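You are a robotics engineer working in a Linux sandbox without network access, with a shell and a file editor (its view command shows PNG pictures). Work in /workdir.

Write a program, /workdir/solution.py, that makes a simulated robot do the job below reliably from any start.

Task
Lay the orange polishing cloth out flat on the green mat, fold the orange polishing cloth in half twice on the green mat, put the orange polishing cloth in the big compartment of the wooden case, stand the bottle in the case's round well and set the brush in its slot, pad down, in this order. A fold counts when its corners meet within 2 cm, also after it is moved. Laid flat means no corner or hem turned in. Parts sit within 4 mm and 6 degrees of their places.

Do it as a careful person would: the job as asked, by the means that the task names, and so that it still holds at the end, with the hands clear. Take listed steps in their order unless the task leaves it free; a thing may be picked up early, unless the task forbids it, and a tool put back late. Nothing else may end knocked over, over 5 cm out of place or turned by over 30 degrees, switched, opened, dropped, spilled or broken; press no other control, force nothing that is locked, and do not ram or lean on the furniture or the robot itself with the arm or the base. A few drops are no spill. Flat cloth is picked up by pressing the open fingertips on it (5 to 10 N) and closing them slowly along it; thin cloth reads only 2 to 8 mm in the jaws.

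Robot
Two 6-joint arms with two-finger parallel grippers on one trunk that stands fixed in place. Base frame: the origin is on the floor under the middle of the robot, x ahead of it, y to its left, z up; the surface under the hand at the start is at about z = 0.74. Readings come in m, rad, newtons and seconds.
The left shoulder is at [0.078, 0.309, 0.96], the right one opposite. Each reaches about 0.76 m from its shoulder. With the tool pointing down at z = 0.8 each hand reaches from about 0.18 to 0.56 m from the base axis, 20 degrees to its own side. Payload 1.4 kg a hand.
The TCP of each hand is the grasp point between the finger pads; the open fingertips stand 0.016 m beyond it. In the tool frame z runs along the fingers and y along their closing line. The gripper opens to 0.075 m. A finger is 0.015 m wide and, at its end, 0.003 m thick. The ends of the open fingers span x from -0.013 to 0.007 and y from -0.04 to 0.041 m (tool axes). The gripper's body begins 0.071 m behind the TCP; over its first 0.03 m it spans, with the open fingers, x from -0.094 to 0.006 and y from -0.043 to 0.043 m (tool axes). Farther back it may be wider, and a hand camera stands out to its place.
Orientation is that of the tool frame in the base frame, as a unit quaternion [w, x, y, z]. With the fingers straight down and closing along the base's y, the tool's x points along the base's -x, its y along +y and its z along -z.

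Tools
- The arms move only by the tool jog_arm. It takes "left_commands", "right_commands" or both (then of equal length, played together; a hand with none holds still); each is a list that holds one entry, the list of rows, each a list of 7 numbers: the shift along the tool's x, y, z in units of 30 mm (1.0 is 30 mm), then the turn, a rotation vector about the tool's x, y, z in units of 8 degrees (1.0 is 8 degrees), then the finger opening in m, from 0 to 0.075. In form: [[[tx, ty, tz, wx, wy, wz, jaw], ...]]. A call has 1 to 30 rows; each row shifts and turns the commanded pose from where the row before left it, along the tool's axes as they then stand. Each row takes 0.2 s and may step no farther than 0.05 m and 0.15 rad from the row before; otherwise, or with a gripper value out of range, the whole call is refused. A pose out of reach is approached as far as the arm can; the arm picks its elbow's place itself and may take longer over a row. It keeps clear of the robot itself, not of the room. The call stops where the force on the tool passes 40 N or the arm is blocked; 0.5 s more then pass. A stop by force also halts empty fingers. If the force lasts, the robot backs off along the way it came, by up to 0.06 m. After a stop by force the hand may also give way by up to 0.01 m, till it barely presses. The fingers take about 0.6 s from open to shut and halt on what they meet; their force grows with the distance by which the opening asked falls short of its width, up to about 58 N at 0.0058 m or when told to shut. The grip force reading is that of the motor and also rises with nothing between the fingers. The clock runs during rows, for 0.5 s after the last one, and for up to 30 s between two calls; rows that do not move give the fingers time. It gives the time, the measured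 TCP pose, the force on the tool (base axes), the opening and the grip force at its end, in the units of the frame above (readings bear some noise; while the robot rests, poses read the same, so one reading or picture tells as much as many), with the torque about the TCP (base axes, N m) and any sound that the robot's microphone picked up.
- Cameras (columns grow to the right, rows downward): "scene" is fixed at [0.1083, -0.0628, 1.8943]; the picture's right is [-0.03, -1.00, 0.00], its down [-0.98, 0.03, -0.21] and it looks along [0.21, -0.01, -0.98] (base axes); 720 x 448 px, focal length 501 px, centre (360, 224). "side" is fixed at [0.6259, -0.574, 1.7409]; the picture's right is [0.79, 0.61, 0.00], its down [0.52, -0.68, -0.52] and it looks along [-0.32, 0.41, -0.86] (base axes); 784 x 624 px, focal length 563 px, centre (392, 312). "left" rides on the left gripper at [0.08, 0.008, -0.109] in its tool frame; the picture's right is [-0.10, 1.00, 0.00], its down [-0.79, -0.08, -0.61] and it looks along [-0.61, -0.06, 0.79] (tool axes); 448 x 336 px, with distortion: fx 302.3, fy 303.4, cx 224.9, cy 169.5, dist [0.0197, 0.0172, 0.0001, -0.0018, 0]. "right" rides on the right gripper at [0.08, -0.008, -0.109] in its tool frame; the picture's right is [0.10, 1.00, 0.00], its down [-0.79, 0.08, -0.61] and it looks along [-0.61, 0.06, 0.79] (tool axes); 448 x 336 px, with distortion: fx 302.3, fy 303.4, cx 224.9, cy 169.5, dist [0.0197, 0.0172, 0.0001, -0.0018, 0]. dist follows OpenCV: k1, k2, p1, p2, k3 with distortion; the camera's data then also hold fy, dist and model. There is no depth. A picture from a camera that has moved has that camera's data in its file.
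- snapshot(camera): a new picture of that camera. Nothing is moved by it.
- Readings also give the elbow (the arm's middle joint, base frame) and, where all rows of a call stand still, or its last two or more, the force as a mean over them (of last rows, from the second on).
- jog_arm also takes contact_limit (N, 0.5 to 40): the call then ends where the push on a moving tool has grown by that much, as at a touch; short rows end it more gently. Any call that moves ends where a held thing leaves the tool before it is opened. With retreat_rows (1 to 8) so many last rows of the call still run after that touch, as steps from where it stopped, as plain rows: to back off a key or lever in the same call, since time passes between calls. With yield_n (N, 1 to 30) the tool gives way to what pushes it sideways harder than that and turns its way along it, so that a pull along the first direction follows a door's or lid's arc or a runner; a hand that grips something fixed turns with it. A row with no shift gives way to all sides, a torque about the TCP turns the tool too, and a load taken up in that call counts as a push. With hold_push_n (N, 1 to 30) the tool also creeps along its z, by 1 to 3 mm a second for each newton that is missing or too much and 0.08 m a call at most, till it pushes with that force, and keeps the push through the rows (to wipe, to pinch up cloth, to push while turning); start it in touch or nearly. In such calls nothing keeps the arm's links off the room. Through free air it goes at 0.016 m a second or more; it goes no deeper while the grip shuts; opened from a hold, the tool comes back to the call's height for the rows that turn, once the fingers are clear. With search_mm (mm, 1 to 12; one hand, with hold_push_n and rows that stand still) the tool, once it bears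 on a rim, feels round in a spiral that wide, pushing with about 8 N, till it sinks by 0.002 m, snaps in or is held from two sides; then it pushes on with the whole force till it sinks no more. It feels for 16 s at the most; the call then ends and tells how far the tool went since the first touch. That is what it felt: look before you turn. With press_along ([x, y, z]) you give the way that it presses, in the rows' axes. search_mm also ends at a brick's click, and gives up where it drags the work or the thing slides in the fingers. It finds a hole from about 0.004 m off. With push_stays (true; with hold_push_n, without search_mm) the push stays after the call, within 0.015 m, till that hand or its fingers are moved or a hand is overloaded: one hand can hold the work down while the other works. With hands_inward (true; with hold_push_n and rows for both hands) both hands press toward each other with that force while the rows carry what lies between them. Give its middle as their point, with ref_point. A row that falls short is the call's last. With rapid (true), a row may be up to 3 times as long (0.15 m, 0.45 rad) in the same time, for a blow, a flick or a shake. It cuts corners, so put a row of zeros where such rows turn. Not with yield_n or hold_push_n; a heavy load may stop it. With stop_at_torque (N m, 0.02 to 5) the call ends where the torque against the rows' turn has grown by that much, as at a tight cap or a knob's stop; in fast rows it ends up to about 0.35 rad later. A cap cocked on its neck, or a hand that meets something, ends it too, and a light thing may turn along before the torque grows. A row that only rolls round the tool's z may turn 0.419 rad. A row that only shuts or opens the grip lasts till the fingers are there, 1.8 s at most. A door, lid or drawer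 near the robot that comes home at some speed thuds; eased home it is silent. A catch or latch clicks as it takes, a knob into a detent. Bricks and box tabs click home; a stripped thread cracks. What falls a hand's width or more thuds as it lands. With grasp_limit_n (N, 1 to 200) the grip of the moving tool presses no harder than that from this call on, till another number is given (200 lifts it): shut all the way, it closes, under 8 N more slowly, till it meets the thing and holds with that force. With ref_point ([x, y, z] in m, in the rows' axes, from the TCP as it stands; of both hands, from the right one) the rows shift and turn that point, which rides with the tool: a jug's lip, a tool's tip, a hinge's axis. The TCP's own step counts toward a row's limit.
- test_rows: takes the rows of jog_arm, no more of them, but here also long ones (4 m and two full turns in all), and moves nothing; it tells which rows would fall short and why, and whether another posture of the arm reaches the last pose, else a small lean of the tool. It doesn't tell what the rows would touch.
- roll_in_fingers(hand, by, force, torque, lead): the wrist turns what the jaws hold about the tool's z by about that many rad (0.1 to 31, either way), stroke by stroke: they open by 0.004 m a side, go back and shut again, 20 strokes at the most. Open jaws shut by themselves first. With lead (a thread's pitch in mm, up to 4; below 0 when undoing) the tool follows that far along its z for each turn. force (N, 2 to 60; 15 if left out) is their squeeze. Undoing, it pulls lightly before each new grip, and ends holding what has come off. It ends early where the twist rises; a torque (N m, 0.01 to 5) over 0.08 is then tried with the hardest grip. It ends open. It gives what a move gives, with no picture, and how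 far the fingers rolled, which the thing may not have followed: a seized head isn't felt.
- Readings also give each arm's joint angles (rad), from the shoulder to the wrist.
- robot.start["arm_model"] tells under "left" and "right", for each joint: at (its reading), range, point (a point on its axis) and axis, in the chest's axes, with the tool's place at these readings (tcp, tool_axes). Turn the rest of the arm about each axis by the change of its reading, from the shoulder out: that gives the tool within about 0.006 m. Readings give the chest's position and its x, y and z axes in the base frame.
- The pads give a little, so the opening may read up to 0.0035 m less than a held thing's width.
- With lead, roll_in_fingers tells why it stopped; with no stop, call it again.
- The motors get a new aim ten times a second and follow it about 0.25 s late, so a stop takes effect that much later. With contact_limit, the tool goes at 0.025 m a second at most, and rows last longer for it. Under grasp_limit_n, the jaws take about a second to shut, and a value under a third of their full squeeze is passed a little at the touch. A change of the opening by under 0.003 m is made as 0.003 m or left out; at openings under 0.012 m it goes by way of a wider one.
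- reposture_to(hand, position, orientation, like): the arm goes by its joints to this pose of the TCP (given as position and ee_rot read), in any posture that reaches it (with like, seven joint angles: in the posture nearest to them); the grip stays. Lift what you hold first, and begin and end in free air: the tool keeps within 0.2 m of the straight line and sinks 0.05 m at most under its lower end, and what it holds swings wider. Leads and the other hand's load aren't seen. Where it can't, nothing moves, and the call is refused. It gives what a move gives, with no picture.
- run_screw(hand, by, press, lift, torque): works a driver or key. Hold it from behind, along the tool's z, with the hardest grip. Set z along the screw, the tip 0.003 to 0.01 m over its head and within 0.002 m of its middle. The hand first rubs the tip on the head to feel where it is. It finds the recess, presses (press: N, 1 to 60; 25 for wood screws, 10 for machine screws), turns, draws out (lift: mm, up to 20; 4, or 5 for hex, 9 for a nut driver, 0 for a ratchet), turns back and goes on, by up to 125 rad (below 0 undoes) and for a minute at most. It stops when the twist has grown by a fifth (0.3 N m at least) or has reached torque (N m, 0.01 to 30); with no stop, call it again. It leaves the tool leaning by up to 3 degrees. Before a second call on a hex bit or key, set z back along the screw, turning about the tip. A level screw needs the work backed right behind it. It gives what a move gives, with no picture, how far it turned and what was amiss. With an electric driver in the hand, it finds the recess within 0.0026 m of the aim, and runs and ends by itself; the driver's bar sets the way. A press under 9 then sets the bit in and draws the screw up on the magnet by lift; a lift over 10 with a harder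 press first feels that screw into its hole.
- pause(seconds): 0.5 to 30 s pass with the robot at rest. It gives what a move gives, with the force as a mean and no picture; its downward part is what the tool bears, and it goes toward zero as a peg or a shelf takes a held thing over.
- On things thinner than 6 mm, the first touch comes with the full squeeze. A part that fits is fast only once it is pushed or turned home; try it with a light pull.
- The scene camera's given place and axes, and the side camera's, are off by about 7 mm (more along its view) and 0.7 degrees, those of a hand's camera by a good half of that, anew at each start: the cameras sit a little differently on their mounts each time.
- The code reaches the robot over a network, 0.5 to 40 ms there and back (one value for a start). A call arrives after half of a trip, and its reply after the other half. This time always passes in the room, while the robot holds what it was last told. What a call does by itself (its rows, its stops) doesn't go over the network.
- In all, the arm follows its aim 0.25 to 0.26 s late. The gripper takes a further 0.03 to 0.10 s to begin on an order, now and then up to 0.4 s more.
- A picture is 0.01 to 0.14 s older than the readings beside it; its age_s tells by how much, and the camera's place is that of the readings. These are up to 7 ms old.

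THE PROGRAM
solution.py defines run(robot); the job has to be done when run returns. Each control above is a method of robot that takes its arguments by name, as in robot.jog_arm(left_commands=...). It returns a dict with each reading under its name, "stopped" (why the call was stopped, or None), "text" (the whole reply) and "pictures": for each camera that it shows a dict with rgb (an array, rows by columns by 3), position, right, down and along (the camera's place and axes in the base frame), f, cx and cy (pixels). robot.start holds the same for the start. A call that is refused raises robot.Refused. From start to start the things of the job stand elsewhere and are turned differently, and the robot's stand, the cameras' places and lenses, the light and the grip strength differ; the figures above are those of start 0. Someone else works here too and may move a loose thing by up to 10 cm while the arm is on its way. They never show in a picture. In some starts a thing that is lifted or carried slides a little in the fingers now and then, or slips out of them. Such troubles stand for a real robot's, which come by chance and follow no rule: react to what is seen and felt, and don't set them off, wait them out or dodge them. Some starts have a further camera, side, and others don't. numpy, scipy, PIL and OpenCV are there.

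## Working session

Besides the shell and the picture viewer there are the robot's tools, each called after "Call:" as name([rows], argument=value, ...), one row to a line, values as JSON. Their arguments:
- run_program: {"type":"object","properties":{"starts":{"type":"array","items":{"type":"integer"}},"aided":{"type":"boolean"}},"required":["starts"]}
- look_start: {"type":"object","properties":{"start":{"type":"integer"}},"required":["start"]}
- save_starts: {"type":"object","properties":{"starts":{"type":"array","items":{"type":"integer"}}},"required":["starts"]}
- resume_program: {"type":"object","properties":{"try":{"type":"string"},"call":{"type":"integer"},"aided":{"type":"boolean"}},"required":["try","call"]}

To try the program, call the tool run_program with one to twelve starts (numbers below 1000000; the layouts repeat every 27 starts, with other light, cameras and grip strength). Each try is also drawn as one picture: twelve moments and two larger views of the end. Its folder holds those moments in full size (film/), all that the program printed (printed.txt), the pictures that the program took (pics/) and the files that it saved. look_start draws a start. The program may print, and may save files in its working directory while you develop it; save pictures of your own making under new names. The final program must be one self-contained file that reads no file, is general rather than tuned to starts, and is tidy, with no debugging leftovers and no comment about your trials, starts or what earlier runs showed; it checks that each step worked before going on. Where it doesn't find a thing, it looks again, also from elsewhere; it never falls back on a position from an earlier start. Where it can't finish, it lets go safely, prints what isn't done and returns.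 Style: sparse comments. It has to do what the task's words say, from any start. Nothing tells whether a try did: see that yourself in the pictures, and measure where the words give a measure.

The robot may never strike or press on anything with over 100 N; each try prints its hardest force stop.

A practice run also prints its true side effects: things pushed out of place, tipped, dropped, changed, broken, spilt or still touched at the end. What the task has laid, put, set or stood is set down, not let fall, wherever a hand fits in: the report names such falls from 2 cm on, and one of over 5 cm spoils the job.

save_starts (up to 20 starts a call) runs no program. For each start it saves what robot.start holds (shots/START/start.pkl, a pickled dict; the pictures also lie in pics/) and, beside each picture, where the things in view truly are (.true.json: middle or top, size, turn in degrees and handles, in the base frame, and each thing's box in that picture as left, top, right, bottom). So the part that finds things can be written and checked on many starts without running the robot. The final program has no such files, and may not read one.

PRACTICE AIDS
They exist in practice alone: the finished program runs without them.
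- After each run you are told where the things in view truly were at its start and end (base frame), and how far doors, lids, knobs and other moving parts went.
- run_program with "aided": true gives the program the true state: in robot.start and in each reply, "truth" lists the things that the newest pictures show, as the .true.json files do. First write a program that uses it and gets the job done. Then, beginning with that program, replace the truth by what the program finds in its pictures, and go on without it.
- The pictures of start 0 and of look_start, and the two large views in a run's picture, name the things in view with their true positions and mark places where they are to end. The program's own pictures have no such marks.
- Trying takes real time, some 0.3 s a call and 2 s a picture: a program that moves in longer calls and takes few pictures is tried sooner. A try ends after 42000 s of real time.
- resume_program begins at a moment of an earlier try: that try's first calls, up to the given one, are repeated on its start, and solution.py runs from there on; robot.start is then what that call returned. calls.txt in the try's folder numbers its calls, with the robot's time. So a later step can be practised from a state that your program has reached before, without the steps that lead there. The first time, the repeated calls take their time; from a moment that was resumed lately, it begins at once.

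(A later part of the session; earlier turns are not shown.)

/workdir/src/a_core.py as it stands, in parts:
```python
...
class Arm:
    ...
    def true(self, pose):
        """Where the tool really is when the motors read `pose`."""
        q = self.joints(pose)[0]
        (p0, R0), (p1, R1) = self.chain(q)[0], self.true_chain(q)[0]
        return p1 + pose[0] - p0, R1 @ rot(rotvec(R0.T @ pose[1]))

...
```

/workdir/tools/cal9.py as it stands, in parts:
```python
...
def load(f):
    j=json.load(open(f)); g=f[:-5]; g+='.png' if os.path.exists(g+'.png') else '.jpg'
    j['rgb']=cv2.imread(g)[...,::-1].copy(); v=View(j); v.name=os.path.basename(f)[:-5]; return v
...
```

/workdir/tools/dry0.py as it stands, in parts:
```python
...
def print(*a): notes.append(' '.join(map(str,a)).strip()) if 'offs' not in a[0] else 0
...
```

```bash
cd /workdir; cat src/exp98.py; echo ------; cat src/exp37.py | head -60; grep -l 'arch' runs/2[0-3]*/log.txt | head -20
```

```text
VAR.update(arch=0.055, lead=0.016, bite=0.028, top=0.135, out=0.03)
def shovel(arm, xy, height, yaw, width=0.0, push=0.0, lean=SHOVEL):
    """The command and opening that put the lower fingertip at this place; the hand lies low, across `yaw`."""
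    R, toe = tool(yaw, 0, -arm.sign * lean), np.array([-0.003, arm.sign * (width / 2 + 0.003), TIP])
    pose = at(xy, height) - R @ toe, R
    return arm.pressing(pose, push, toe) if push else arm.nominal(pose), width

def arch(rig, shape):
    arm = rig.right
    centre, yaw, _ = shape.misfit(TURNED)
    centre = (rim(shape, centre, way(yaw)) + rim(shape, centre, -way(yaw))) / 2 - VAR['lead'] * way(yaw)
    def pose(height): return tipped(centre - VAR['out'] * way(yaw + np.pi / 2), height, tool(yaw + np.pi / 2, 0.55))
    must(rig.swing({arm: pose(0.07)}, jaw=OPEN) and unmoved(rig.look(arm), shape), "the cloth has been moved")
    c0 = own(rig)[rig.order]; print('  corners', mm((c0[:, :2] - centre) @ way(yaw) - VAR['lead']), mm((c0[:, :2] - centre) @ way(yaw + np.pi / 2)))
    must(rig.move({arm: [pose(height) for height in (0.03, 0.008)]}, speed=0.12))
    steps = [(force, OPEN) for force in np.linspace(0, 8, 4)] + [(8, jaw) for jaw in np.linspace(OPEN, VAR['arch'], 6)] + [(8, VAR['arch'])]
    rig.send({arm: [(arm.pressing(pose(0), force), jaw) for force, jaw in steps]})
    rig.move({arm: [pose(height) for height in (0.01, 0.05)]}, speed=0.12)
    shot(rig, arm, 'f'); print('  arch', mm((own(rig)[rig.order] - c0)[:, :2] @ way(yaw)))
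    return centre, yaw

def fold_twice(rig, shape):
    centre, yaw = arch(rig, shape)
    across = way(yaw + np.pi / 2)
    ends = [rim(shape, centre, side * across) for side in (1, -1)]
    centre, half = np.mean(ends, 0), norm(ends[0] - ends[1]) / 2
    def go(stops, push=0.0):
        rig.send({arm: [shovel(arm, np.array([x, y]) + arm.sign * out * way(turn + np.pi / 2), height, turn, width, push) for x, y, turn, out, height, width in stops] for arm in rig.arms})
    def path(*stops, step=0.02):
        stops = np.array(stops)
        return np.vstack([np.linspace(a, b, 2 + int(norm((b - a) * [1, 1, 0.2, 1, 1, 2]) / step))[1:] for a, b in zip(stops, stops[1:])])
    here, grip = (*centre, yaw), half - VAR['bite']
    must(rig.swing({arm: arm.true(shovel(arm, centre + arm.sign * (half + 0.03) * across, 0.06, yaw, 0.04)[0]) for arm in rig.arms}, jaw=0.04))
    go(path((*here, half + 0.03, 0.06, 0.04), (*here, half + 0.015, 0.008, 0.04)))
    go(path(*[(*here, half + 0.015, 0, 0.04)] * 3, *[(*here, grip, 0, 0.04)] * 2, step=0.009), 1.5)
    for arm in rig.arms: shot(rig, arm, 'f')
    go(path((*here, grip, 0, 0.04), (*here, grip, 0.022, 0.02), *[(*here, grip, 0.028, 0)] * 3, (*here, grip + 0.005, 0.035, 0))); grip += 0.004
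    for arm in rig.arms: shot(rig, arm, 'f')
    c = own(rig)[rig.order]; print('  tent', mm((c[:, :2] - centre) @ way(yaw)), 'w', mm(rig.left.width * 10), mm(rig.right.width * 10))
    def on(x, height, out=grip + 0.002, width=0): return (*rig.mat.point(x, lane(rig)), rig.mat.yaw, out, height, width)
    end = min(rig.mat.local([0.52, 0])[0], 0.02); begin_ = max(end - 0.16, -0.2)
    go(path((*here, grip, 0.035, 0), on(rig.mat.local(centre)[0] - 0.02, 0.1), *[on(begin_, VAR['top'])] * 3))
    rel(rig, 'hang2', rig.mat.yaw)
    go(path(on(begin_, VAR['top']), on(begin_ + 0.05, 0.112), on(begin_ + 0.095, 0.07), on(begin_ + 0.125, 0.02), on(begin_ + 0.135, 0.008), on(end, 0.006)))
    rel(rig, 'laid2', rig.mat.yaw)
    go(path(on(end, 0.006), on(end, 0.006, width=0.025), on(end, 0.006, half + 0.015, 0.025), on(end, 0.05, half + 0.03, 0.025), step=0.012))
    rel(rig, 'free2', rig.mat.yaw); shot(rig, rig.left, 'f')
def main(robot):
    global LIMIT
    LIMIT = 9999
    rig = begin(robot)
    fold_twice(rig, survey(rig))
------
def fold2(rig, shape, lift=0.06, slope=0.26, pull=0.002, spread=0.0, arc=((0.17, 0.125), (0.165, 0.10), (0.11, 0.09), (0.06, 0.06), (0.025, 0.03), (0, 0.012)), lean=0.3):
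    L, R_ = rig.left, rig.right
    centre, yaw, m = shape.misfit(STRIP)
    left, ahead = way(yaw + np.pi / 2), way(yaw)
    xy = centre - left * (SIDE / 4 - 0.008)
    R = tool(yaw + np.pi / 2, 0.6)
    hover(rig, {R_: (xy, R)}, GAP)
    pinch(rig, {R_: (xy, R)}, GAP, 7.0, rows=8)
    rig.move({R_: tipped(xy, lift, tool(yaw + np.pi / 2, 0.45))}, speed=0.08)
    spot, RL = xy + 0.09 * left, tool(yaw - np.pi / 2, 0.84)
    rig.swing({L: tipped(spot + 0.04 * left, 0.09, RL)}, jaw=0.06)
    rig.move({L: [tipped(spot + 0.02 * left, 0.045, RL), tipped(spot, 0.028, RL)]}, speed=0.1, rest=1)
    all3(rig, 'f'); say(rig, 'ridge')
    rig.grip([L], 0, 6)
    L.holding = 0.0007
    all3(rig, 'f'); say(rig, 'both')
    mid = (tip(L) + tip(R_)) / 2
    hold = {a: (a.pose[0] + a.pose[1] @ POINT - at(mid, mid[2]) + a.sign * pull / 2 * np.r_[left, 0], a.pose[1]) for a in rig.arms}
    def go(path, wide=0.0, **o):
        goals = {a: [] for a in rig.arms}
        for c, h, ln in path:
            T = rot(-ln * np.r_[left, 0]) @ rot(slope * np.r_[ahead, 0])
            for a, (d, R) in hold.items():
                p = at(c, h) + T @ d + a.sign * wide * np.r_[left, 0]
                R = T @ rot(a.sign * spread * np.r_[ahead, 0]) @ R
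                goals[a].append((p - R @ POINT, R))
        ok = rig.move(goals, **o)
        print('   ok', ok, mm(apart({a: a.aim for a in rig.arms})), mm([tip(a)[2] for a in rig.arms]), np.round([min(a.margin(p) for p in goals[a]) for a in rig.arms], 2))
    mid = mid[:2]
    go([(mid, 0.065, 0), (mid, 0.125, lean)], speed=0.1, rest=2)
    all3(rig, 'f'); say(rig, 'hang')
    crease = mid - 0.125 * ahead
    go([(crease + s * ahead, h, lean) for s, h in arc[:-2]], speed=0.1, rest=1)
    all3(rig, 'f'); say(rig, 'half')
    go([(crease + s * ahead, h, lean) for s, h in arc[-2:]], speed=0.1, rest=1)
    all3(rig, 'f'); say(rig, 'down')
    for arm in rig.arms: arm.holding = 0.0
    rig.grip(rig.arms, 0.024, 2)
    go([(crease - s * ahead, h, lean) for s, h in ((0.035, 0.018), (0.045, 0.07))], speed=0.08)
    go([(crease, 0.12, 0)], 0.06)
    closeups(rig, 'TWICE')
    c = own(rig); print('   SPREAD', mm(np.linalg.norm(c[:, None] - c, axis=2).max()))
def main(robot):
    global LIMIT
    LIMIT = 3000
    rig = begin(robot)
    fold2(rig, survey(rig))
runs/204_start2/log.txt
runs/220_start93/log.txt
runs/221_start93/log.txt
runs/222_start86/log.txt
runs/223_start93/log.txt
runs/224_start86/log.txt
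```

```bash
cd /workdir; cat src/dev.py | cut -c1-240
```

```text
# ---- DEV
import pickle, base64, time as _time
np.set_printoptions(precision=3, suppress=True, linewidth=170)
import builtins
def print(*a, **k):
    with open('log.txt', 'a') as f: builtins.print(*a, file=f, **k)
LIMIT = 600
class Spy:
    def __init__(s, robot):
        s.r = robot; s.start = robot.start; s.Refused = robot.Refused; s.truth = {}; s.n = 0; s.t = 0
        s.note(robot.start)
    def note(s, r):
        for x in r.get('truth', []): s.truth[x['name']] = x
        s.t = r.get('time', s.t)
    def __getattr__(s, k):
        def f(**kw):
            if s.t > LIMIT: raise Failed('dev limit')
            r = getattr(s.r, k)(**kw); s.n += 1; s.note(r)
            if k == 'jog_arm':
                for l in r['text'].split('\n'):
                    if 'out of reach' in l: print('   !', s.n, l[:170])
                if r['stopped'] and 'contact_limit' not in kw: print('   ! stopped', s.n, r['stopped'][11:90], [f.name for f in __import__('traceback').extract_stack()][-5:-2], r['left_wrist_force'], r['right_wrist_force'], r['left_position
            return r
        return f
def tru(rig, P):
    P = np.array(P, float); m = np.array(rig.robot.truth['green mat']['top'])
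    P[..., :2] = (P[..., :2] - m[:2]) @ rig.mat.R[:2, :2].T + rig.mat.centre
    return P
def own(rig): return tru(rig, rig.robot.truth['orange polishing cloth']['own_corners'])
def mm(v): return np.round(np.asarray(v) * 1000).astype(int).tolist()
_states = {}
def checkpoint(rig, **extra):
    _states[rig.robot.n] = dict(mat=(rig.mat.centre, rig.mat.yaw), fixed=rig.fixed, wood=rig.wood, obstacles=rig.obstacles, case=rig.case and (rig.case.p, rig.case.R), extra=extra, truth=dict(rig.robot.truth),
        arms=[(a.error, a.command, a.jaw, a.holding, a.body) for a in rig.arms])
    pickle.dump(_states, open('state.pkl', 'wb'))
def say(rig, what, look=False, **extra):
    if look: keep(rig, what, rig.overview()[::-1])
    checkpoint(rig, **extra)
    t = rig.robot.truth.get('orange polishing cloth')
    if t is None or what in ('over', 'stowed', 'cal'): print('[%d %.0fs] %s' % (rig.robot.n, rig.robot.t, what)); return
    print('[%d %.0fs] %s open %.2f top %d' % (rig.robot.n, rig.robot.t, what, t['lies_open'], 1000 * (t['top_z'] - TABLE)),
          str(mm(own(rig) - at(rig.mat.centre))).replace(' ', ''), 'w', mm([a.width * 10 for a in rig.arms]))
    if t['top_z'] < 0.7: raise Failed('fell')
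def begin(robot):
    rig = Rig(Spy(robot))
    if RESUME:
        now = np.r_[rig.left.reading[0], rig.right.reading[0]]
        def off(z):
            a, b = z[1]['truth'].get('orange polishing cloth'), rig.robot.truth.get('orange polishing cloth')
            return norm(np.r_[z[1]['arms'][0][1][0], z[1]['arms'][1][1][0]] - now) + (norm(np.array(a['own_corners']) - b['own_corners']) if b else 0)
        n, s = min(pickle.loads(base64.b64decode(RESUME)), key=off)
        if 'orange polishing cloth' not in rig.robot.truth:
            rig.robot.snapshot(camera='scene'); n, s = min(pickle.loads(base64.b64decode(RESUME)), key=off); n += 1
        rig.mat = Mat(*s['mat']); rig.fixed = s['fixed']; rig.robot.n = n
        rig.robot.truth = {**s['truth'], **rig.robot.truth}
        for a, z in zip(rig.arms, s['arms']): a.error, a.command, a.jaw, a.holding, a.body = z
        for a in rig.arms: a.error = np.r_[a.error, 0, 0, 0][:20]; a.holding *= not (a.holding < 0.001 and a.width > 0.015)
        rig.wood, rig.obstacles = s['wood'], s['obstacles']
        rig.order = s.get('order', [0, 1, 2, 3]); rig.extra = s['extra']; rig.edge = -0.185
        if s.get('case'): rig.case = Case(*s['case'])
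        if not any(a.holding for a in rig.arms) and all(tip(a)[2] > 0.15 for a in rig.arms):
            for a in rig.arms: a.astray = True; a.command = a.nominal(rig.home(a))
            rig.park()
    else:
        rig.calibrate(); say(rig, 'cal')
    return rig
real_run = run
def spreadof(rig):
    c = own(rig); return '%d/%d' % (mm(np.linalg.norm(c[:, None, :2] - c[:, :2], axis=2).max()), mm(np.linalg.norm(c[:, None] - c, axis=2).max()))
def run(robot):
    try: main(robot)
    except Exception:
        import traceback; print('EXC', traceback.format_exc().strip().split('\n')[-1], [(f.name, f.lineno) for f in traceback.extract_tb(__import__('sys').exc_info()[2])][1:-2])
_data = []; _moved = []
def keep(rig, label, views, **extra):
    t = rig.robot.truth.get('orange polishing cloth')
    _data.append(dict(label=label, n=rig.robot.n, views=[dict(v.__dict__) for v in views], mat=(rig.mat.centre, rig.mat.yaw), own=own(rig) if t else None,
                      truth=dict(rig.robot.truth), tips=[tip(a) if a.holding else None for a in rig.arms], **extra))
    pickle.dump(_data[-1], open('d%03d.pkl' % len(_data), 'wb'))
def tell(rig, what, thing, view=None):
    name = {'Bottle': 'cleaner bottle', 'Brush': 'record brush', 'Case': 'wooden case'}[type(thing).__name__]
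    t = rig.robot.truth.get(name)
    if view is not None: keep(rig, what, [view], thing=(type(thing).__name__, thing.p, thing.R))
    if t is None: print('  [%d] %s %s' % (rig.robot.n, what, name), mm(thing.p), 's%.2f' % thing.score); return
    c = thing.p + thing.R[:, 2] * {'Bottle': 0.049, 'Brush': 0.015, 'Case': 0.018}[type(thing).__name__]
    T = tru(rig, t['centre'])
    cs = rig.robot.truth.get('wooden case')
    print('  [%d] %-9s %-6s err %s s%.2f tilt %.1f/%s yaw %.1f/%s' % (rig.robot.n, what, name.split()[-1], np.round((c - T) * 1000, 1), thing.score, np.degrees(np.arccos(min(1, thing.R[2, 2]))), t['tilt'],
          np.degrees(heading(thing.R[:, 0]) - rig.mat.yaw), t['yaw'] + 90), 'in case', mm(np.array(t['centre']) - [*cs['centre'][:2], TABLE]) if cs else '')
def shot(rig, arm, label): keep(rig, label, [rig.look(arm)])
def all3(rig, label, third='side'):
    for cam in (rig.left, rig.right, third if third in rig.fixed else 'scene'): shot(rig, cam, label)
def closeups(rig, what):
    rig.park(); views = rig.overview()[::-1]
    c = at(tru(rig, rig.robot.truth['orange polishing cloth']['centre']))
    keep(rig, what, views + [inspect(rig, rig.left, c, 0.17)])
    rig.park(); say(rig, what)

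def rel(rig, name, yaw, cam=None):
    shot(rig, cam or rig.right, 'f'); checkpoint(rig); c = own(rig); Rz = rot([0, 0, yaw])
    c = c[getattr(rig, 'order', [0, 1, 2, 3])]
    print('  [%d] %-6s' % (rig.robot.n, name), spreadof(rig), str(mm(((c[1:] - c[0]) @ Rz))).replace(' ', ''), 'b', mm([*rig.mat.local(c[0]), c[0, 2] - TABLE]))
def ordered(rig):
    c = rig.mat.local(own(rig)); c -= c.mean(0)
    rig.order = [int(np.argmax(c @ k)) for k in ((1, 1), (-1, 1), (-1, -1), (1, -1))]
def gauge(rig, what):
    if not rig.robot.truth: return
    rig.robot.snapshot(camera='side' if 'side' in rig.fixed else 'scene'); c = own(rig)
    print('   gauge', what, '%d' % (100 * np.linalg.norm(c[:, None] - c, axis=2).sum() / 2 / 1.708), 'low', mm(c[:, 2].min() - TABLE))
```

```bash
cd /workdir; for r in 220_start93 221_start93 222_start86 223_start93 224_start86; do echo $r; cut -c1-170 runs/$r/log.txt | head -12; done; echo; cat src/exp70.py | cut -c1-200 | head -50
```

```text
220_start93
  corners [-129, -122, 122, 124] [-61, -66, -59, -65]
  arch [13, 13, -8, -11]
  tent [-92, -78, 120, 113] w 0 16
  [248] hang2  94/102 [[-31,32,14],[45,-23,-25],[22,-11,-50]] b [-177, -82, 59]
  [250] laid2  62/62 [[22,6,1],[1,-18,-2],[-40,5,7]] b [-67, -80, 3]
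  [252] free2  58/59 [[20,4,1],[3,-18,-1],[-38,8,8]] b [-72, -81, 2]
221_start93
  corners [-129, -122, 122, 124] [-61, -66, -59, -65]
  arch [0, -5, -6, -6]
  tent [-109, -100, 120, 124] w 16 16
  [248] hang2  151/153 [[-38,-78,60],[113,-83,33],[84,-30,0]] b [-174, 35, 1]
  [250] laid2  183/183 [[51,-74,3],[180,-31,0],[87,-2,0]] b [-134, 14, 1]
  [252] free2  185/185 [[38,-82,0],[174,-63,0],[87,-15,0]] b [-129, 15, 1]
222_start86
  corners [-130, -125, 126, 124] [-63, -65, -62, -64]
  arch [9, 9, -11, -11]
  tent [-96, -88, 121, 119] w 17 17
  [242] hang2  180/181 [[9,-120,50],[128,-127,19],[90,-114,-3]] b [-200, 32, 4]
  [244] laid2  165/165 [[31,-131,-6],[61,-153,-2],[76,-103,4]] b [-117, 53, 7]
  [246] free2  165/165 [[52,-131,0],[70,-149,6],[91,-96,5]] b [-126, 51, 1]
223_start93
  corners [-129, -122, 122, 124] [-61, -66, -59, -65]
  arch [16, 15, -13, -15]
  tent [-112, -105, 116, 115] w 70 16
  [248] hang2  130/137 [[9,-46,46],[83,-45,38],[83,61,4]] b [-190, -2, -3]
  [250] laid2  132/132 [[28,-38,0],[122,-50,0],[103,70,0]] b [-130, 1, 1]
  [252] free2  139/139 [[31,-33,0],[124,-31,0],[97,89,0]] b [-122, 1, 1]
224_start86
  corners [-130, -125, 126, 124] [-63, -65, -62, -64]
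  arch [17, 16, -14, -15]
  tent [-110, -110, 122, 117] w 0 15
  [242] hang2  214/218 [[-11,-22,40],[109,10,53],[203,-12,1]] b [-159, -126, 6]
  [244] laid2  202/202 [[63,-27,-4],[156,2,-2],[202,-10,-1]] b [-136, -118, 5]
  [246] free2  207/207 [[50,-36,-3],[158,-18,0],[206,-17,-2]] b [-135, -115, 4]

def fold_a(rig, shape, gap=0.046, ease=0.019, inset=0.02, least=0.0):
    mat, places = rig.mat, {}
    corners = shape.box()[0]
    hems = {side: (corners[1, side] + corners[-1, side]) / 2 for side in (1, -1)}
    centre, across = (hems[1] + hems[-1]) / 2, unit(hems[1] - hems[-1])
    yaw = heading(across) - np.pi / 2
    for arm in rig.arms:
        xy = rim(shape, centre, arm.sign * across) - arm.sign * inset * across
        R = pinch_tool(rig, arm, xy, yaw - arm.sign * np.pi / 2, 0.5, least, rig.home(rig.other(arm)), [0])
        print('   TOOL %s %.2f %.2f' % (arm.side, facing(R), np.arccos(-R[2, 2])))
        places[arm], arm.body = (xy, R), wrap(yaw - facing(R))
    must(hover(rig, places, gap))
    pinch_middle(rig, places, gap, ease)
    shot(rig, rig.left, 'g'); shot(rig, rig.right, 'g'); say(rig, 'pinched1')
    span, middle = between(rig), (tip(rig.left) + tip(rig.right))[:2] / 2

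    def go(*path, **options):
        must(rig.move({arm: [nearest(rig, arm, xy + arm.sign * (span / 2 + 0.003 * (height < 0.025)) * way(course + np.pi / 2), height,
                                     rot([0, 0, course - yaw]) @ places[arm][1]) for xy, height, course in path] for arm in rig.arms}, **options))

    x = np.clip(mat.local([0.48, 0])[0], -0.02, 0.1)
    brink, crease = mat.point(rig.edge, lane(rig)), mat.point(x, lane(rig))
    go((middle, 0.06, yaw), (middle, 0.15, yaw), speed=0.1)
    go(*[(xy, 0.15, mat.yaw) for xy in np.linspace(middle, brink - 0.045 * way(mat.yaw), 9)[1:]], rest=2)
    shot(rig, 'side' if 'side' in rig.fixed else 'scene', 'g'); say(rig, 'hang1')
    go(*[(brink + s * way(mat.yaw), height, mat.yaw) for s, height in BRINK],
       (crease - 0.02 * way(mat.yaw), 0.022, mat.yaw), (crease, 0.008, mat.yaw), speed=0.12, rest=1)
    unclasp(rig, rig.arms, 0.02)
    go((crease + 0.03 * way(mat.yaw), 0.01, mat.yaw), (crease + 0.035 * way(mat.yaw), 0.05, mat.yaw), speed=0.08)

def arch(rig, shape, wide, narrow, push):
    centre, yaw, _ = shape.misfit(STRIP[::-1])
    along = way(yaw + np.pi / 2)
    c0 = own(rig); order = np.lexsort((c0[:, 2], c0[:, 1] > centre[1]))
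    def look(s): shot(rig, 'side' if 'side' in rig.fixed else 'scene', 'f'); checkpoint(rig); print('  [%d] %-8s' % (rig.robot.n, s), str(mm((own(rig) - c0)[order])).replace(' ', ''), 'top', mm(rig.ro
    def pose(arm, s, h): return tipped(centre + arm.sign * s * along, h, tool(yaw - arm.sign * np.pi / 2, 0.6))
    print('   margins', [(round(a.margin(pose(a, narrow, 0)), 2), clear(rig, pose(a, wide, 0))) for a in rig.arms], apart({a: pose(a, narrow, 0) for a in rig.arms}))
    must(rig.swing({a: pose(a, wide, 0.05) for a in rig.arms}, jaw=OPEN))
    must(rig.move({a: pose(a, wide, 0.012) for a in rig.arms}, speed=0.1))
    must(rig.send({a: [(a.pressing(pose(a, wide, 0), f), OPEN) for f in np.linspace(0, push, 4)] + [(a.pressing(pose(a, s, 0), push), OPEN) for s in np.linspace(wide, narrow, 10)] for a in rig.arms}))
    shot(rig, rig.left, 'f'); look('pushed')
    must(rig.move({a: [pose(a, narrow, 0.012), pose(a, wide + 0.02, 0.05), pose(a, wide + 0.05, 0.1)] for a in rig.arms}, speed=0.1))
    rig.park()
    look('free')
    a = rig.left; xy = centre
    P = lambda h: nearest(rig, a, xy, h, tool(yaw, 0.5))
    rig.swing({a: P(0.1)}); rig.move({a: P(0.015)}, speed=0.1); shot(rig, a, 'f')
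    rig.grip([a], 0, 10); shot(rig, a, 'f'); look('shut')
    rig.move({a: [P(0.08), P(0.15)]}, speed=0.1, rest=3); look('hang')
```

```bash
cd /workdir; cat src/exp99.py | cut -c1-200; grep -l 'nudge' runs/2[0-3]*/log.txt | while read f; do echo $f; cut -c1-150 $f | head -14; done; python3 -c "
import json,glob
f=sorted(glob.glob('shots/0/pics/*scene.true.json')+glob.glob('shots/0/*scene*.true.json'))[0]
for x in json.load(open(f)):
    if 'cloth' in str(x): print(x)
" | cut -c1-900
```

```text
VAR.update(over=0.002, gap=0.075, inset=0.004, np=5)
def nudge(rig, outward, along):
    arm = rig.right
    c = own(rig)[:, :2]; s, t = c @ outward, c @ along
    travel, gap = 0.004 + np.ptp(s) + VAR['over'], VAR['gap']
    xy = (s.max() + 0.004 - gap / 2) * outward + (t[np.argmax(s)] - VAR['inset']) * along
    R = pinch_tool(rig, arm, xy, heading(along), 0.0, 0.1)
    must(rig.swing({arm: tipped(xy, 0.05, R)}, jaw=gap))
    rig.move({arm: [tipped(xy, h, R) for h in (0.03, 0.008)]}, speed=0.12)
    steps = [(f, gap) for f in np.linspace(0, VAR['np'], 3)] + [(VAR['np'], j) for j in np.linspace(gap, gap - travel, 7)] + [(VAR['np'], gap - travel)] * 2
    rig.send({arm: [(arm.pressing(tipped(xy, 0, R), f), j) for f, j in steps]})
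    rel(rig, 'nudged', rig.mat.yaw)
    rig.move({arm: [tipped(xy, h, R) for h in (0.01, 0.06)]}, speed=0.12)
    rel(rig, 'after', rig.mat.yaw)
def main(robot):
    global LIMIT, halved
    LIMIT = 9999; halved = lambda *a: True
    rig = begin(robot)
    fold_twice(rig, survey(rig))
    rig.park(rig.left)
    nudge(rig, -way(rig.mat.yaw), way(rig.mat.yaw - np.pi / 2))
runs/231_start86/log.txt
   jog l x-0.9 z-1.5 l0.1 r x-2.9 z-2.2 l0.8
   ! stopped 232 row 15 (right hand): the held thing left the tool; the commanded pose is now th ['pinch', 'bear', 'send'] [0.4, -0.1, -0.2] [0.0, 0.1
   jog l x1.0 z0.9 l-0.2 r x1.9 z1.5 l-0.4
   jog l x0.1 z1.0 l-0.0 r x0.7 z1.6 l-0.1
  [235] shut2 g7516 e19 tilt 0 [130,125,-126,-124] [-14,-28,38,35] [9,2,-3,-3] w 2528
[236 383s] pinched open 0.40 top 39 [[-147,-60,5],[45,-133,1],[45,-131,2],[-132,-73,1]] w [25, 28]
  [239] hang2  27/32 [[5,-8,18],[24,-12,18],[26,0,14]] b [-254, -88, 30]
  [241] laid2  36/36 [[15,-5,0],[31,-18,-2],[24,-13,-1]] b [-142, -93, 3]
  [244] free2  28/28 [[20,-6,-1],[26,-10,-2],[20,-7,-2]] b [-125, -108, 3]
  [251] nudged 9/18 [[4,-3,17],[3,-9,1],[1,-5,1]] b [-107, -106, 0]
  [253] after  21/21 [[14,-5,11],[18,-11,0],[13,-6,0]] b [-126, -106, 1]
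runs/232_start93/log.txt
   jog l x-1.7 z-1.6 l0.3 r x-0.2 z-0.1 l0.3
   jog l x-1.6 z1.6 l-0.0 r x1.2 z2.5 l-0.4
   jog l x-1.6 z1.6 l-0.0 r x3.4 z2.3 l-0.8
  [240] shut2 g7516 e19 tilt 0 [129,122,-122,-124] [-16,-23,34,35] [6,5,-1,4] w 2525
[241 395s] pinched open 0.39 top 41 [[-139,-29,1],[61,-62,1],[60,-60,2],[-126,-37,2]] w [25, 25]
  [244] hang2  46/46 [[-10,-9,21],[36,-12,18],[24,-13,16]] b [-257, -38, 29]
  [246] laid2  28/28 [[14,-6,4],[27,-7,0],[24,-8,2]] b [-140, -48, 1]
  [249] free2  29/29 [[14,-6,3],[28,-8,0],[25,-8,2]] b [-141, -48, 1]
  [255] nudged 18/18 [[15,-5,4],[17,-6,0],[16,-6,1]] b [-135, -47, 0]
  [257] after  28/28 [[12,-9,0],[26,-10,0],[22,-9,0]] b [-149, -43, 1]
```

```bash
cd /workdir; cat src/exp97.py | cut -c1-220; for r in runs/21[1-9]_* runs/22[5-9]_* runs/230_*; do echo "== $r"; grep -v -E 'jog l|laid2|pinched' $r/log.txt | cut -c1-150 | head -14; done | head -190
```

```text
VAR.update(up=0.06, pin=0, inw=0.012)
def slow_pinch(rig, places, gap=GAP, push=6.0, floor=0.0, ease=0.0, light=LIGHT):
    c0 = own(rig)[rig.order]
    def bear(plan):
        rig.send({arm: [(arm.pressing(tipped(places[arm][0], floor, places[arm][1]), force), jaw) for force, jaw in steps] for arm, steps in plan.items()})
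    def see():
        shot(rig, rig.right, 'f')
        print('   jaw', mm(rig.left.width), mm(rig.right.width), mm((own(rig)[rig.order] - c0)[:, 0]), mm((own(rig)[rig.order] - c0)[:, 1]))
    def to(heights, **k): return rig.move({arm: [tipped(xy, floor + h, R) for h in heights] for arm, (xy, R) in places.items()}, speed=0.12, **k)
    def squeeze(a, b, n): return [(push, j) for j in np.linspace(a, b, n)]
    press = [(force, gap) for force in np.linspace(0, push, 4)]
    end = [(light, 0.019)] * 2 + [(light, j) for j in np.linspace(0.019, 0, 5)]
    L, R = rig.arms
    inward = unit(places[R][0] - places[L][0])
    to((0.03, 0.008), jaw=gap)
    bear({L: press + squeeze(gap, 0.019, 12) + end, **({R: press} if VAR['pin'] else {})})
    rig.move({L: tipped(places[L][0] + VAR['inw'] * inward, VAR['up'], places[L][1])}, speed=0.08); see()
    bear({R: press[3 * VAR['pin']:] + squeeze(gap, 0.05, 6)}); see()
    rig.move({L: tipped(places[L][0] + 0.002 * inward, 0.02, places[L][1])}, speed=0.08)
    bear({R: squeeze(0.05, 0.019, 8)}); see()
    bear({R: end})
    to((0.015,))
    return all([clasps(arm) for arm in places])
def main(robot):
    global LIMIT, pinch, halved
    LIMIT = 9999; pinch = slow_pinch; halved = lambda *a: True
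    rig = begin(robot)
    fold_twice(rig, survey(rig))
== runs/211_start86
   ! stopped 232 row 12 (right hand): the held thing left the tool; the commanded pose is now th ['pinch', 'bear', 'send'] [0.8, 0.2, -0.5] [1.5, 0.2,
  [235] shut2 g7516 e19 tilt 0 [130,125,-126,-124] [-19,-27,34,32] [4,0,-2,-2] w 2527
  [238] tent l [90, 95] true [] [] w 25
  [239] tent r [100, 92] true [104, 90, -89, -90] [-8, -14, -18, -17] w 27
  [242] hang2  27/32 [[5,-8,18],[23,-13,18],[27,-2,14]] b [-254, -90, 30]
  [247] free2  34/34 [[19,-8,-2],[30,-16,-3],[25,-13,-2]] b [-129, -106, 4]
[255 400s] fold_twice [99, 127, 125, 11] open 0.28 top 16 [[-129,-106,4],[-104,-119,2],[-99,-122,1],[-110,-114,2]] w [251, 246]
  [261] turned 29/29 [[8,19,-1],[17,23,-3],[13,19,-3]] b [8, -76, 4]
[266 418s] turn_square [100, 67, 125, 8] open 0.29 top 17 [[8,-76,4],[21,-57,1],[25,-53,1],[16,-57,3]] w [251, 251]
   square 29/29 17 [145, 135]
  [274] under  29/29 [[17,-7,1],[24,-15,-1],[20,-11,1]] b [8, -76, 2]
  [279] wedged 0 w25 29/29 [[19,-5,-1],[24,-15,-3],[19,-11,-3]] b [8, -77, 4]
  [281] bay    40/41 [[34,-21,-11],[17,-15,-11],[16,-15,-10]] b [5, 270, 22]
[288 453s] pack None open 0.27 top 32 [[6,270,18],[20,286,12],[20,287,11],[27,305,11]] w [251, 251]
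== runs/212_start93
  [240] shut2 g7516 e19 tilt 0 [129,122,-122,-124] [-19,-26,31,33] [7,5,0,4] w 2529
  [243] tent l [90, 94] true [] [] w 25
  [244] tent r [103, 91] true [106, 92, -88, -88] [-7, -14, -15, -18] w 29
  [247] hang2  49/49 [[-14,-7,23],[35,-12,19],[20,-13,14]] b [-254, -41, 30]
  [252] free2  34/34 [[16,-7,3],[33,-10,0],[25,-10,2]] b [-139, -52, 1]
[258 406s] fold_twice [100, 125, 125, 6] open 0.28 top 19 [[-139,-52,1],[-114,-62,3],[-106,-62,1],[-123,-59,4]] w [249, 250]
  [264] turned 35/35 [[7,15,3],[11,33,0],[10,24,2]] b [14, -72, 1]
[269 424s] turn_square [95, 64, 129, 7] open 0.28 top 18 [[14,-72,1],[24,-48,3],[25,-39,1],[21,-57,4]] w [249, 248]
   square 35/35 22 [148, 133]
  [277] under  34/34 [[14,-7,4],[32,-11,0],[23,-10,2]] b [14, -71, 1]
  [282] wedged 0 w81 35/35 [[16,-6,3],[33,-11,0],[24,-10,2]] b [14, -73, 1]
  [284] bay    28/28 [[24,-8,2],[25,-12,-2],[20,-13,1]] b [26, 277, 13]
[291 457s] pack None open 0.28 top 28 [[26,280,13],[38,300,14],[37,305,11],[33,305,15]] w [250, 248]
   bay 27/27 13 [138, 151] [79, 77]
== runs/213_start93
  [240] shut2 g7516 e19 tilt 0 [129,122,-122,-124] [-16,-24,33,34] [7,4,-1,3] w 2429
  [243] tent l [89, 94] true [-107] [98] w 24
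  [244] tent r [105, 90] true [107, 92, -86, -87] [-3, -12, -15, -17] w 29
  [247] hang2  50/51 [[-17,-4,23],[33,-10,19],[12,-14,17]] b [-250, -42, 29]
  [252] free2  34/34 [[15,-7,3],[32,-11,0],[26,-12,2]] b [-141, -48, 1]
== runs/214_start93
  [240] shut2 g7516 e19 tilt 0 [129,122,-122,-124] [-17,-23,35,35] [7,5,-4,3] w 2529
  [243] tent l [90, 94] true [] [] w 25
  [244] tent r [104, 90] true [107, 92, -86, -87] [-5, -12, -15, -17] w 29
  [247] hang2  48/48 [[-15,-6,23],[33,-10,18],[18,-12,15]] b [-255, -42, 30]
  [252] free2  31/31 [[12,-5,4],[30,-9,0],[22,-9,2]] b [-139, -50, 1]
== runs/215_start93
  [240] shut2 g7516 e19 tilt 0 [129,122,-122,-124] [-15,-22,20,21] [7,5,-11,-6] w 2127
  [243] tent l [119, 95] true [] [] w 21
  [244] tent r [104, 110] true [106, 92, -98, -99] [-3, -11, -30, -32] w 27
  [247] hang2  34/37 [[-11,-8,20],[20,-22,6],[6,-26,4]] b [-257, -40, 32]
  [252] free2  34/34 [[15,-8,3],[18,-29,-1],[10,-26,5]] b [-141, -43, 2]
== runs/216_start93
   jaw 75 [0, 0, 1, 0] l x-0.4 z-1.4 l0.1 r x-0.4 z-0.1 l0.2
   jaw 68 [4, 4, 2, -2] l x-2.8 z-1.6 l0.3 r x0.8 z-0.3 l0.2
   jaw 60 [6, 7, -2, -6] l x-2.4 z-1.7 l0.5 r x-0.7 z-0.3 l0.4
   jaw 50 [12, 12, -6, -11] l x-1.2 z-1.6 l0.1 r x-0.4 z-0.3 l0.3
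   jaw 39 [17, 17, -13, -19] l x-2.7 z-1.4 l0.2 r x-0.3 z-0.2 l0.2
   jaw 29 [23, 22, -16, -22] l x-2.4 z-1.3 l0.2 r x-0.7 z-0.2 l0.4
   jaw 18 [26, 28, -20, -22] l x-2.5 z-1.3 l0.3 r x-0.7 z-0.3 l0.2
EXC <run_path>.Failed: done [('main', 2365), ('fold_twice', 1601), ('fold', 1572)]
== runs/217_start86
   jaw 75 [0, 0, 0, 0] l x-0.8 z-1.4 l0.0 r x-2.4 z-1.8 l0.7
   jaw 68 [2, 2, -3, -4] l x-0.8 z-1.6 l0.2 r x-3.2 z-2.0 l0.8
   jaw 61 [6, 6, -7, -7] l x-1.1 z-1.5 l0.1 r x-2.9 z-2.0 l0.9
   jaw 52 [10, 10, -11, -11] l x-0.6 z-1.5 l0.2 r x-2.9 z-1.9 l0.7
   jaw 39 [17, 17, -18, -18] l x-0.7 z-1.5 l0.2 r x-2.9 z-2.1 l0.8
   jaw 29 [21, 21, -23, -23] l x-1.0 z-1.5 l0.2 r x-2.9 z-2.1 l0.6
   ! stopped 243 row 1 (right hand): the held thing left the tool; the commanded pose is now the ['slow_pinch', 'bear', 'send'] [0.5, -0.3, -0.7] [1.0
   jaw 18 [18, 22, -26, -24] l x-0.9 z-1.7 l-0.0 r x-3.2 z-2.4 l1.1
EXC <run_path>.Failed: done [('main', 2365), ('fold_twice', 1601), ('fold', 1572)]
== runs/218_start93
   jaw 75 [0, 0, 1, 0] l x-0.4 z-1.4 l0.1 r x-0.4 z-0.1 l0.2
   jaw 68 [4, 4, 2, -2] l x-2.8 z-1.6 l0.3 r x0.8 z-0.3 l0.2
   jaw 60 [6, 7, -2, -6] l x-2.4 z-1.7 l0.5 r x-0.5 z-0.3 l0.3
   jaw 50 [12, 12, -6, -11] l x-1.2 z-1.5 l0.1 r x-0.2 z-0.3 l0.3
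   jaw 39 [17, 17, -12, -18] l x-3.2 z-1.5 l0.3 r x-0.2 z-0.3 l0.3
   jaw 30 [24, 23, -16, -22] l x-2.6 z-1.4 l0.2 r x0.4 z-0.3 l0.2
   jaw 19 [28, 29, -18, -21] l x-2.4 z-1.5 l0.2 r x1.0 z-0.2 l-0.3
   jaw 19 [28, 29, -18, -21] l x-1.0 z1.3 l-0.0 r x3.7 z2.2 l-0.5
   jaw 11 [29, 33, -21, -22] l x-0.4 z1.3 l-0.2 r x3.6 z2.1 l-0.5
   ! stopped 255 row 1 (right hand): the held thing left the tool; the commanded pose is now the ['slow_pinch', 'bear', 'send'] [1.5, 0.3, 0.1] [0.8, 
   jaw 3 [22, 31, -26, -25] l x1.6 z1.3 l0.1 r x4.1 z2.1 l-1.0
  [258] shut2 g7516 e19 tilt 0 [129,122,-122,-124] [-15,-19,35,35] [9,6,-4,0] w 2527
  [261] tent l [91, 96] true [] [] w 25
  [262] tent r [106, 90] true [108, 95, -86, -88] [-3, -12, -14, -17] w 27
== runs/219_start86
   jaw 75 [0, -1, 0, 0] l x-0.8 z-1.2 l0.1 r x-2.9 z-2.2 l0.8
   jaw 69 [2, 2, -3, -3] l x-0.5 z-1.4 l0.1 r x-2.8 z-2.1 l1.1
   jaw 61 [7, 7, -7, -7] l x-0.6 z-1.5 l0.1 r x-3.2 z-2.2 l1.0
   jaw 51 [11, 11, -12, -12] l x-0.4 z-1.5 l0.2 r x-3.4 z-2.2 l1.0
   jaw 38 [17, 17, -18, -18] l x-0.7 z-1.5 l0.2 r x-3.3 z-2.2 l0.9
   jaw 29 [22, 22, -23, -23] l x-0.7 z-1.5 l0.2 r x-3.3 z-2.2 l1.1
   jaw 18 [26, 27, -29, -28] l x-1.1 z-1.5 l0.1 r x-3.6 z-2.2 l0.9
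   jaw 18 [26, 27, -29, -28] l x-0.3 z1.2 l-0.0 r x0.4 z1.7 l0.3
   jaw 11 [27, 33, -28, -26] l x0.5 z1.5 l0.1 r x0.5 z1.9 l0.0
   jaw 3 [27, 33, -29, -27] l x0.8 z1.4 l-0.1 r x0.8 z2.0 l0.0
  [251] shut2 g7516 e19 tilt 0 [130,125,-126,-124] [-24,-32,31,30] [2,1,3,3] w 2527
  [254] tent l [89, 92] true [] [] w 25
  [255] tent r [99, 94] true [101, 89, -89, -90] [-14, -17, -14, -13] w 27
  [258] hang2  32/37 [[4,-9,20],[30,-11,18],[30,7,17]] b [-252, -92, 31]
== runs/225_start86
   jaw 75 [0, 0, 0, 0] l x-0.8 z-1.2 l0.3 r x-2.0 z-2.1 l0.7
   jaw 69 [3, 3, -3, -3] l x-0.5 z-1.4 l0.2 r x-2.6 z-2.1 l0.9
   jaw 61 [7, 7, -7, -7] l x-0.4 z-1.8 l0.2 r x-2.2 z-2.2 l0.8
   jaw 51 [11, 11, -12, -12] l x-0.7 z-1.5 l0.2 r x-3.6 z-2.0 l0.9
   jaw 39 [17, 18, -18, -18] l x-0.8 z-1.5 l0.2 r x-3.4 z-2.0 l0.9
   jaw 28 [22, 22, -24, -24] l x-1.1 z-1.6 l0.2 r x-3.1 z-2.2 l0.9
   jaw 18 [26, 27, -30, -29] l x-0.6 z-1.5 l0.2 r x-3.3 z-2.2 l1.1
   jaw 18 [26, 26, -29, -28] l x-1.2 z1.2 l0.1 r x0.1 z1.7 l0.2
   jaw 11 [27, 30, -28, -27] l x-0.9 z1.0 l0.2 r x0.3 z1.7 l0.0
   jaw 3 [27, 33, -29, -27] l x-0.4 z1.3 l0.1 r x1.0 z2.0 l-0.1
  [251] shut2 g7516 e19 tilt 0 [130,125,-126,-124] [-26,-33,30,29] [1,0,3,3] w 2527
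  [254] tent l [89, 94] true [] [] w 25
  [255] tent r [99, 94] true [100, 88, -89, -91] [-14, -17, -13, -11] w 27
  [258] hang2  29/33 [[5,-10,19],[26,-12,17],[28,4,16]] b [-253, -90, 31]
== runs/226_start86
   jaw 75 [0, 0, 0, 0] l x-0.8 z-1.4 l0.0 r x-3.2 z-2.1 l0.9
   jaw 68 [3, 3, -3, -3] l x-1.3 z-1.5 l0.1 r x-2.8 z-2.1 l0.8
   jaw 62 [6, 6, -6, -6] l x-0.5 z-1.4 l0.2 r x-3.1 z-2.1 l0.7
   jaw 52 [11, 11, -14, -14] l x-0.5 z-1.4 l0.2 r x-3.5 z-2.2 l0.9
   jaw 39 [17, 17, -17, -18] l x-0.6 z-1.5 l0.0 r x-3.2 z-2.2 l0.9
   ! stopped 241 row 2 (right hand): the held thing left the tool; the commanded pose is now the ['slow_pinch', 'bear', 'send'] [0.8, 0.1, 0.5] [-0.8,
   jaw 29 [17, 19, -19, -18] l x0.3 z-1.9 l-0.3 r x-5.0 z-3.8 l1.1
   jaw 18 [21, 23, -26, -24] l x-1.7 z-1.7 l0.1 r x-4.7 z-2.7 l1.1
   jaw 18 [21, 23, -26, -24] l x-0.4 z0.9 l-0.1 r x-1.5 z1.0 l0.3
   jaw 12 [24, 26, -29, -27] l x-0.4 z0.8 l-0.4 r x-0.7 z1.5 l0.2
   jaw 3 [25, 32, -31, -27] l x-0.8 z1.0 l-0.1 r x-0.3 z1.4 l0.2
  [252] shut2 g7516 e19 tilt 0 [130,125,-126,-124] [-20,-27,37,34] [1,-1,-1,1] w 2528
  [255] tent l [88, 94] true [] [] w 25
  [256] tent r [70, 93] true [103, 91, -89, -89] [-11, -15, -13, -13] w 28
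== runs/227_start86
   jaw 26 [7, 9, -8, -6]
   ! stopped 235 row 12 (right hand): the held thing left the tool; the commanded pose is now th ['squeeze', 'bear', 'send'] [0.9, 0.9, -0.3] [-0.1, 0
   jaw 18 [14, 18, -29, -23]
   jaw 3 [20, 28, -34, -28]
  [240] shut2 g7516 e19 tilt 0 [130,125,-126,-124] [-15,-24,40,34] [6,4,-3,0] w 2527
  [243] tent l [90, 92] true [] [] w 25
  [244] tent r [102, 93] true [106, 93, -88, -90] [-8, -12, -14, -13] w 27
  [247] hang2  39/43 [[5,-5,17],[37,-11,19],[36,3,16]] b [-259, -91, 28]
  [252] free2  42/42 [[12,-2,1],[38,-17,-1],[36,-17,0]] b [-126, -110, 2]
== runs/228_start93
   jaw 26 [8, 9, 1, -1]
   jaw 19 [22, 25, -20, -10]
   jaw 2 [20, 28, -28, -11]
  [245] shut2 g7516 e19 tilt 0 [129,122,-122,-124] [-17,-23,33,19] [10,7,2,20] w 2425
  [248] tent l [92, 96] true [102, -108] [98, 99] w 24
  [249] tent r [105, 101] true [107, 92, -87, -104] [-4, -14, -12, -2] w 25
  [252] hang2  42/42 [[-15,-6,22],[27,-11,18],[9,2,1]] b [-253, -39, 27]
  [257] free2  27/27 [[14,-7,3],[26,-8,0],[6,4,0]] b [-140, -45, 1]
== runs/229_start86
   jaw 28 75 [7, 7, 5, 4]
   jaw 28 50 [15, 14, -12, -12]
   jaw 18 19 [26, 29, -32, -27]
   jaw 2 3 [26, 33, -36, -28]
  [239] shut2 g7516 e19 tilt 0 [130,125,-126,-124] [-23,-30,39,31] [3,2,-1,3] w 2427
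  [242] tent l [88, 91] true [] [] w 24
  [243] tent r [99, 90] true [100, 89, -85, -88] [-10, -13, -14, -13] w 27
  [246] hang2  31/36 [[6,-10,20],[30,-9,18],[25,2,14]] b [-254, -88, 28]
  [251] free2  30/30 [[12,-4,1],[28,-12,-1],[15,-6,-1]] b [-130, -95, 2]
== runs/230_start93
   jaw 30 75 [1, -1, 4, 2]
   jaw 30 49 [14, 13, -5, -11]
   ! stopped 241 row 8 (right hand): the held thing left the tool; the commanded pose is now the ['slow_pinch', 'bear', 'send'] [1.5, -0.2, 0.1] [1.2,
   jaw 18 19 [25, 27, -20, -24]
   jaw 2 3 [21, 28, -28, -29]
  [246] shut2 g7516 e19 tilt 0 [129,122,-122,-124] [-13,-20,35,38] [10,7,-1,4] w 2527
  [249] tent l [91, 96] true [] [] w 25
  [250] tent r [106, 90] true [109, 94, -86, -86] [-5, -13, -15, -17] w 27
  [253] hang2  44/45 [[-12,-7,22],[32,-13,18],[9,-7,18]] b [-255, -41, 28]
  [258] free2  34/34 [[17,-9,3],[31,-14,0],[30,-14,2]] b [-144, -48, 1]
```

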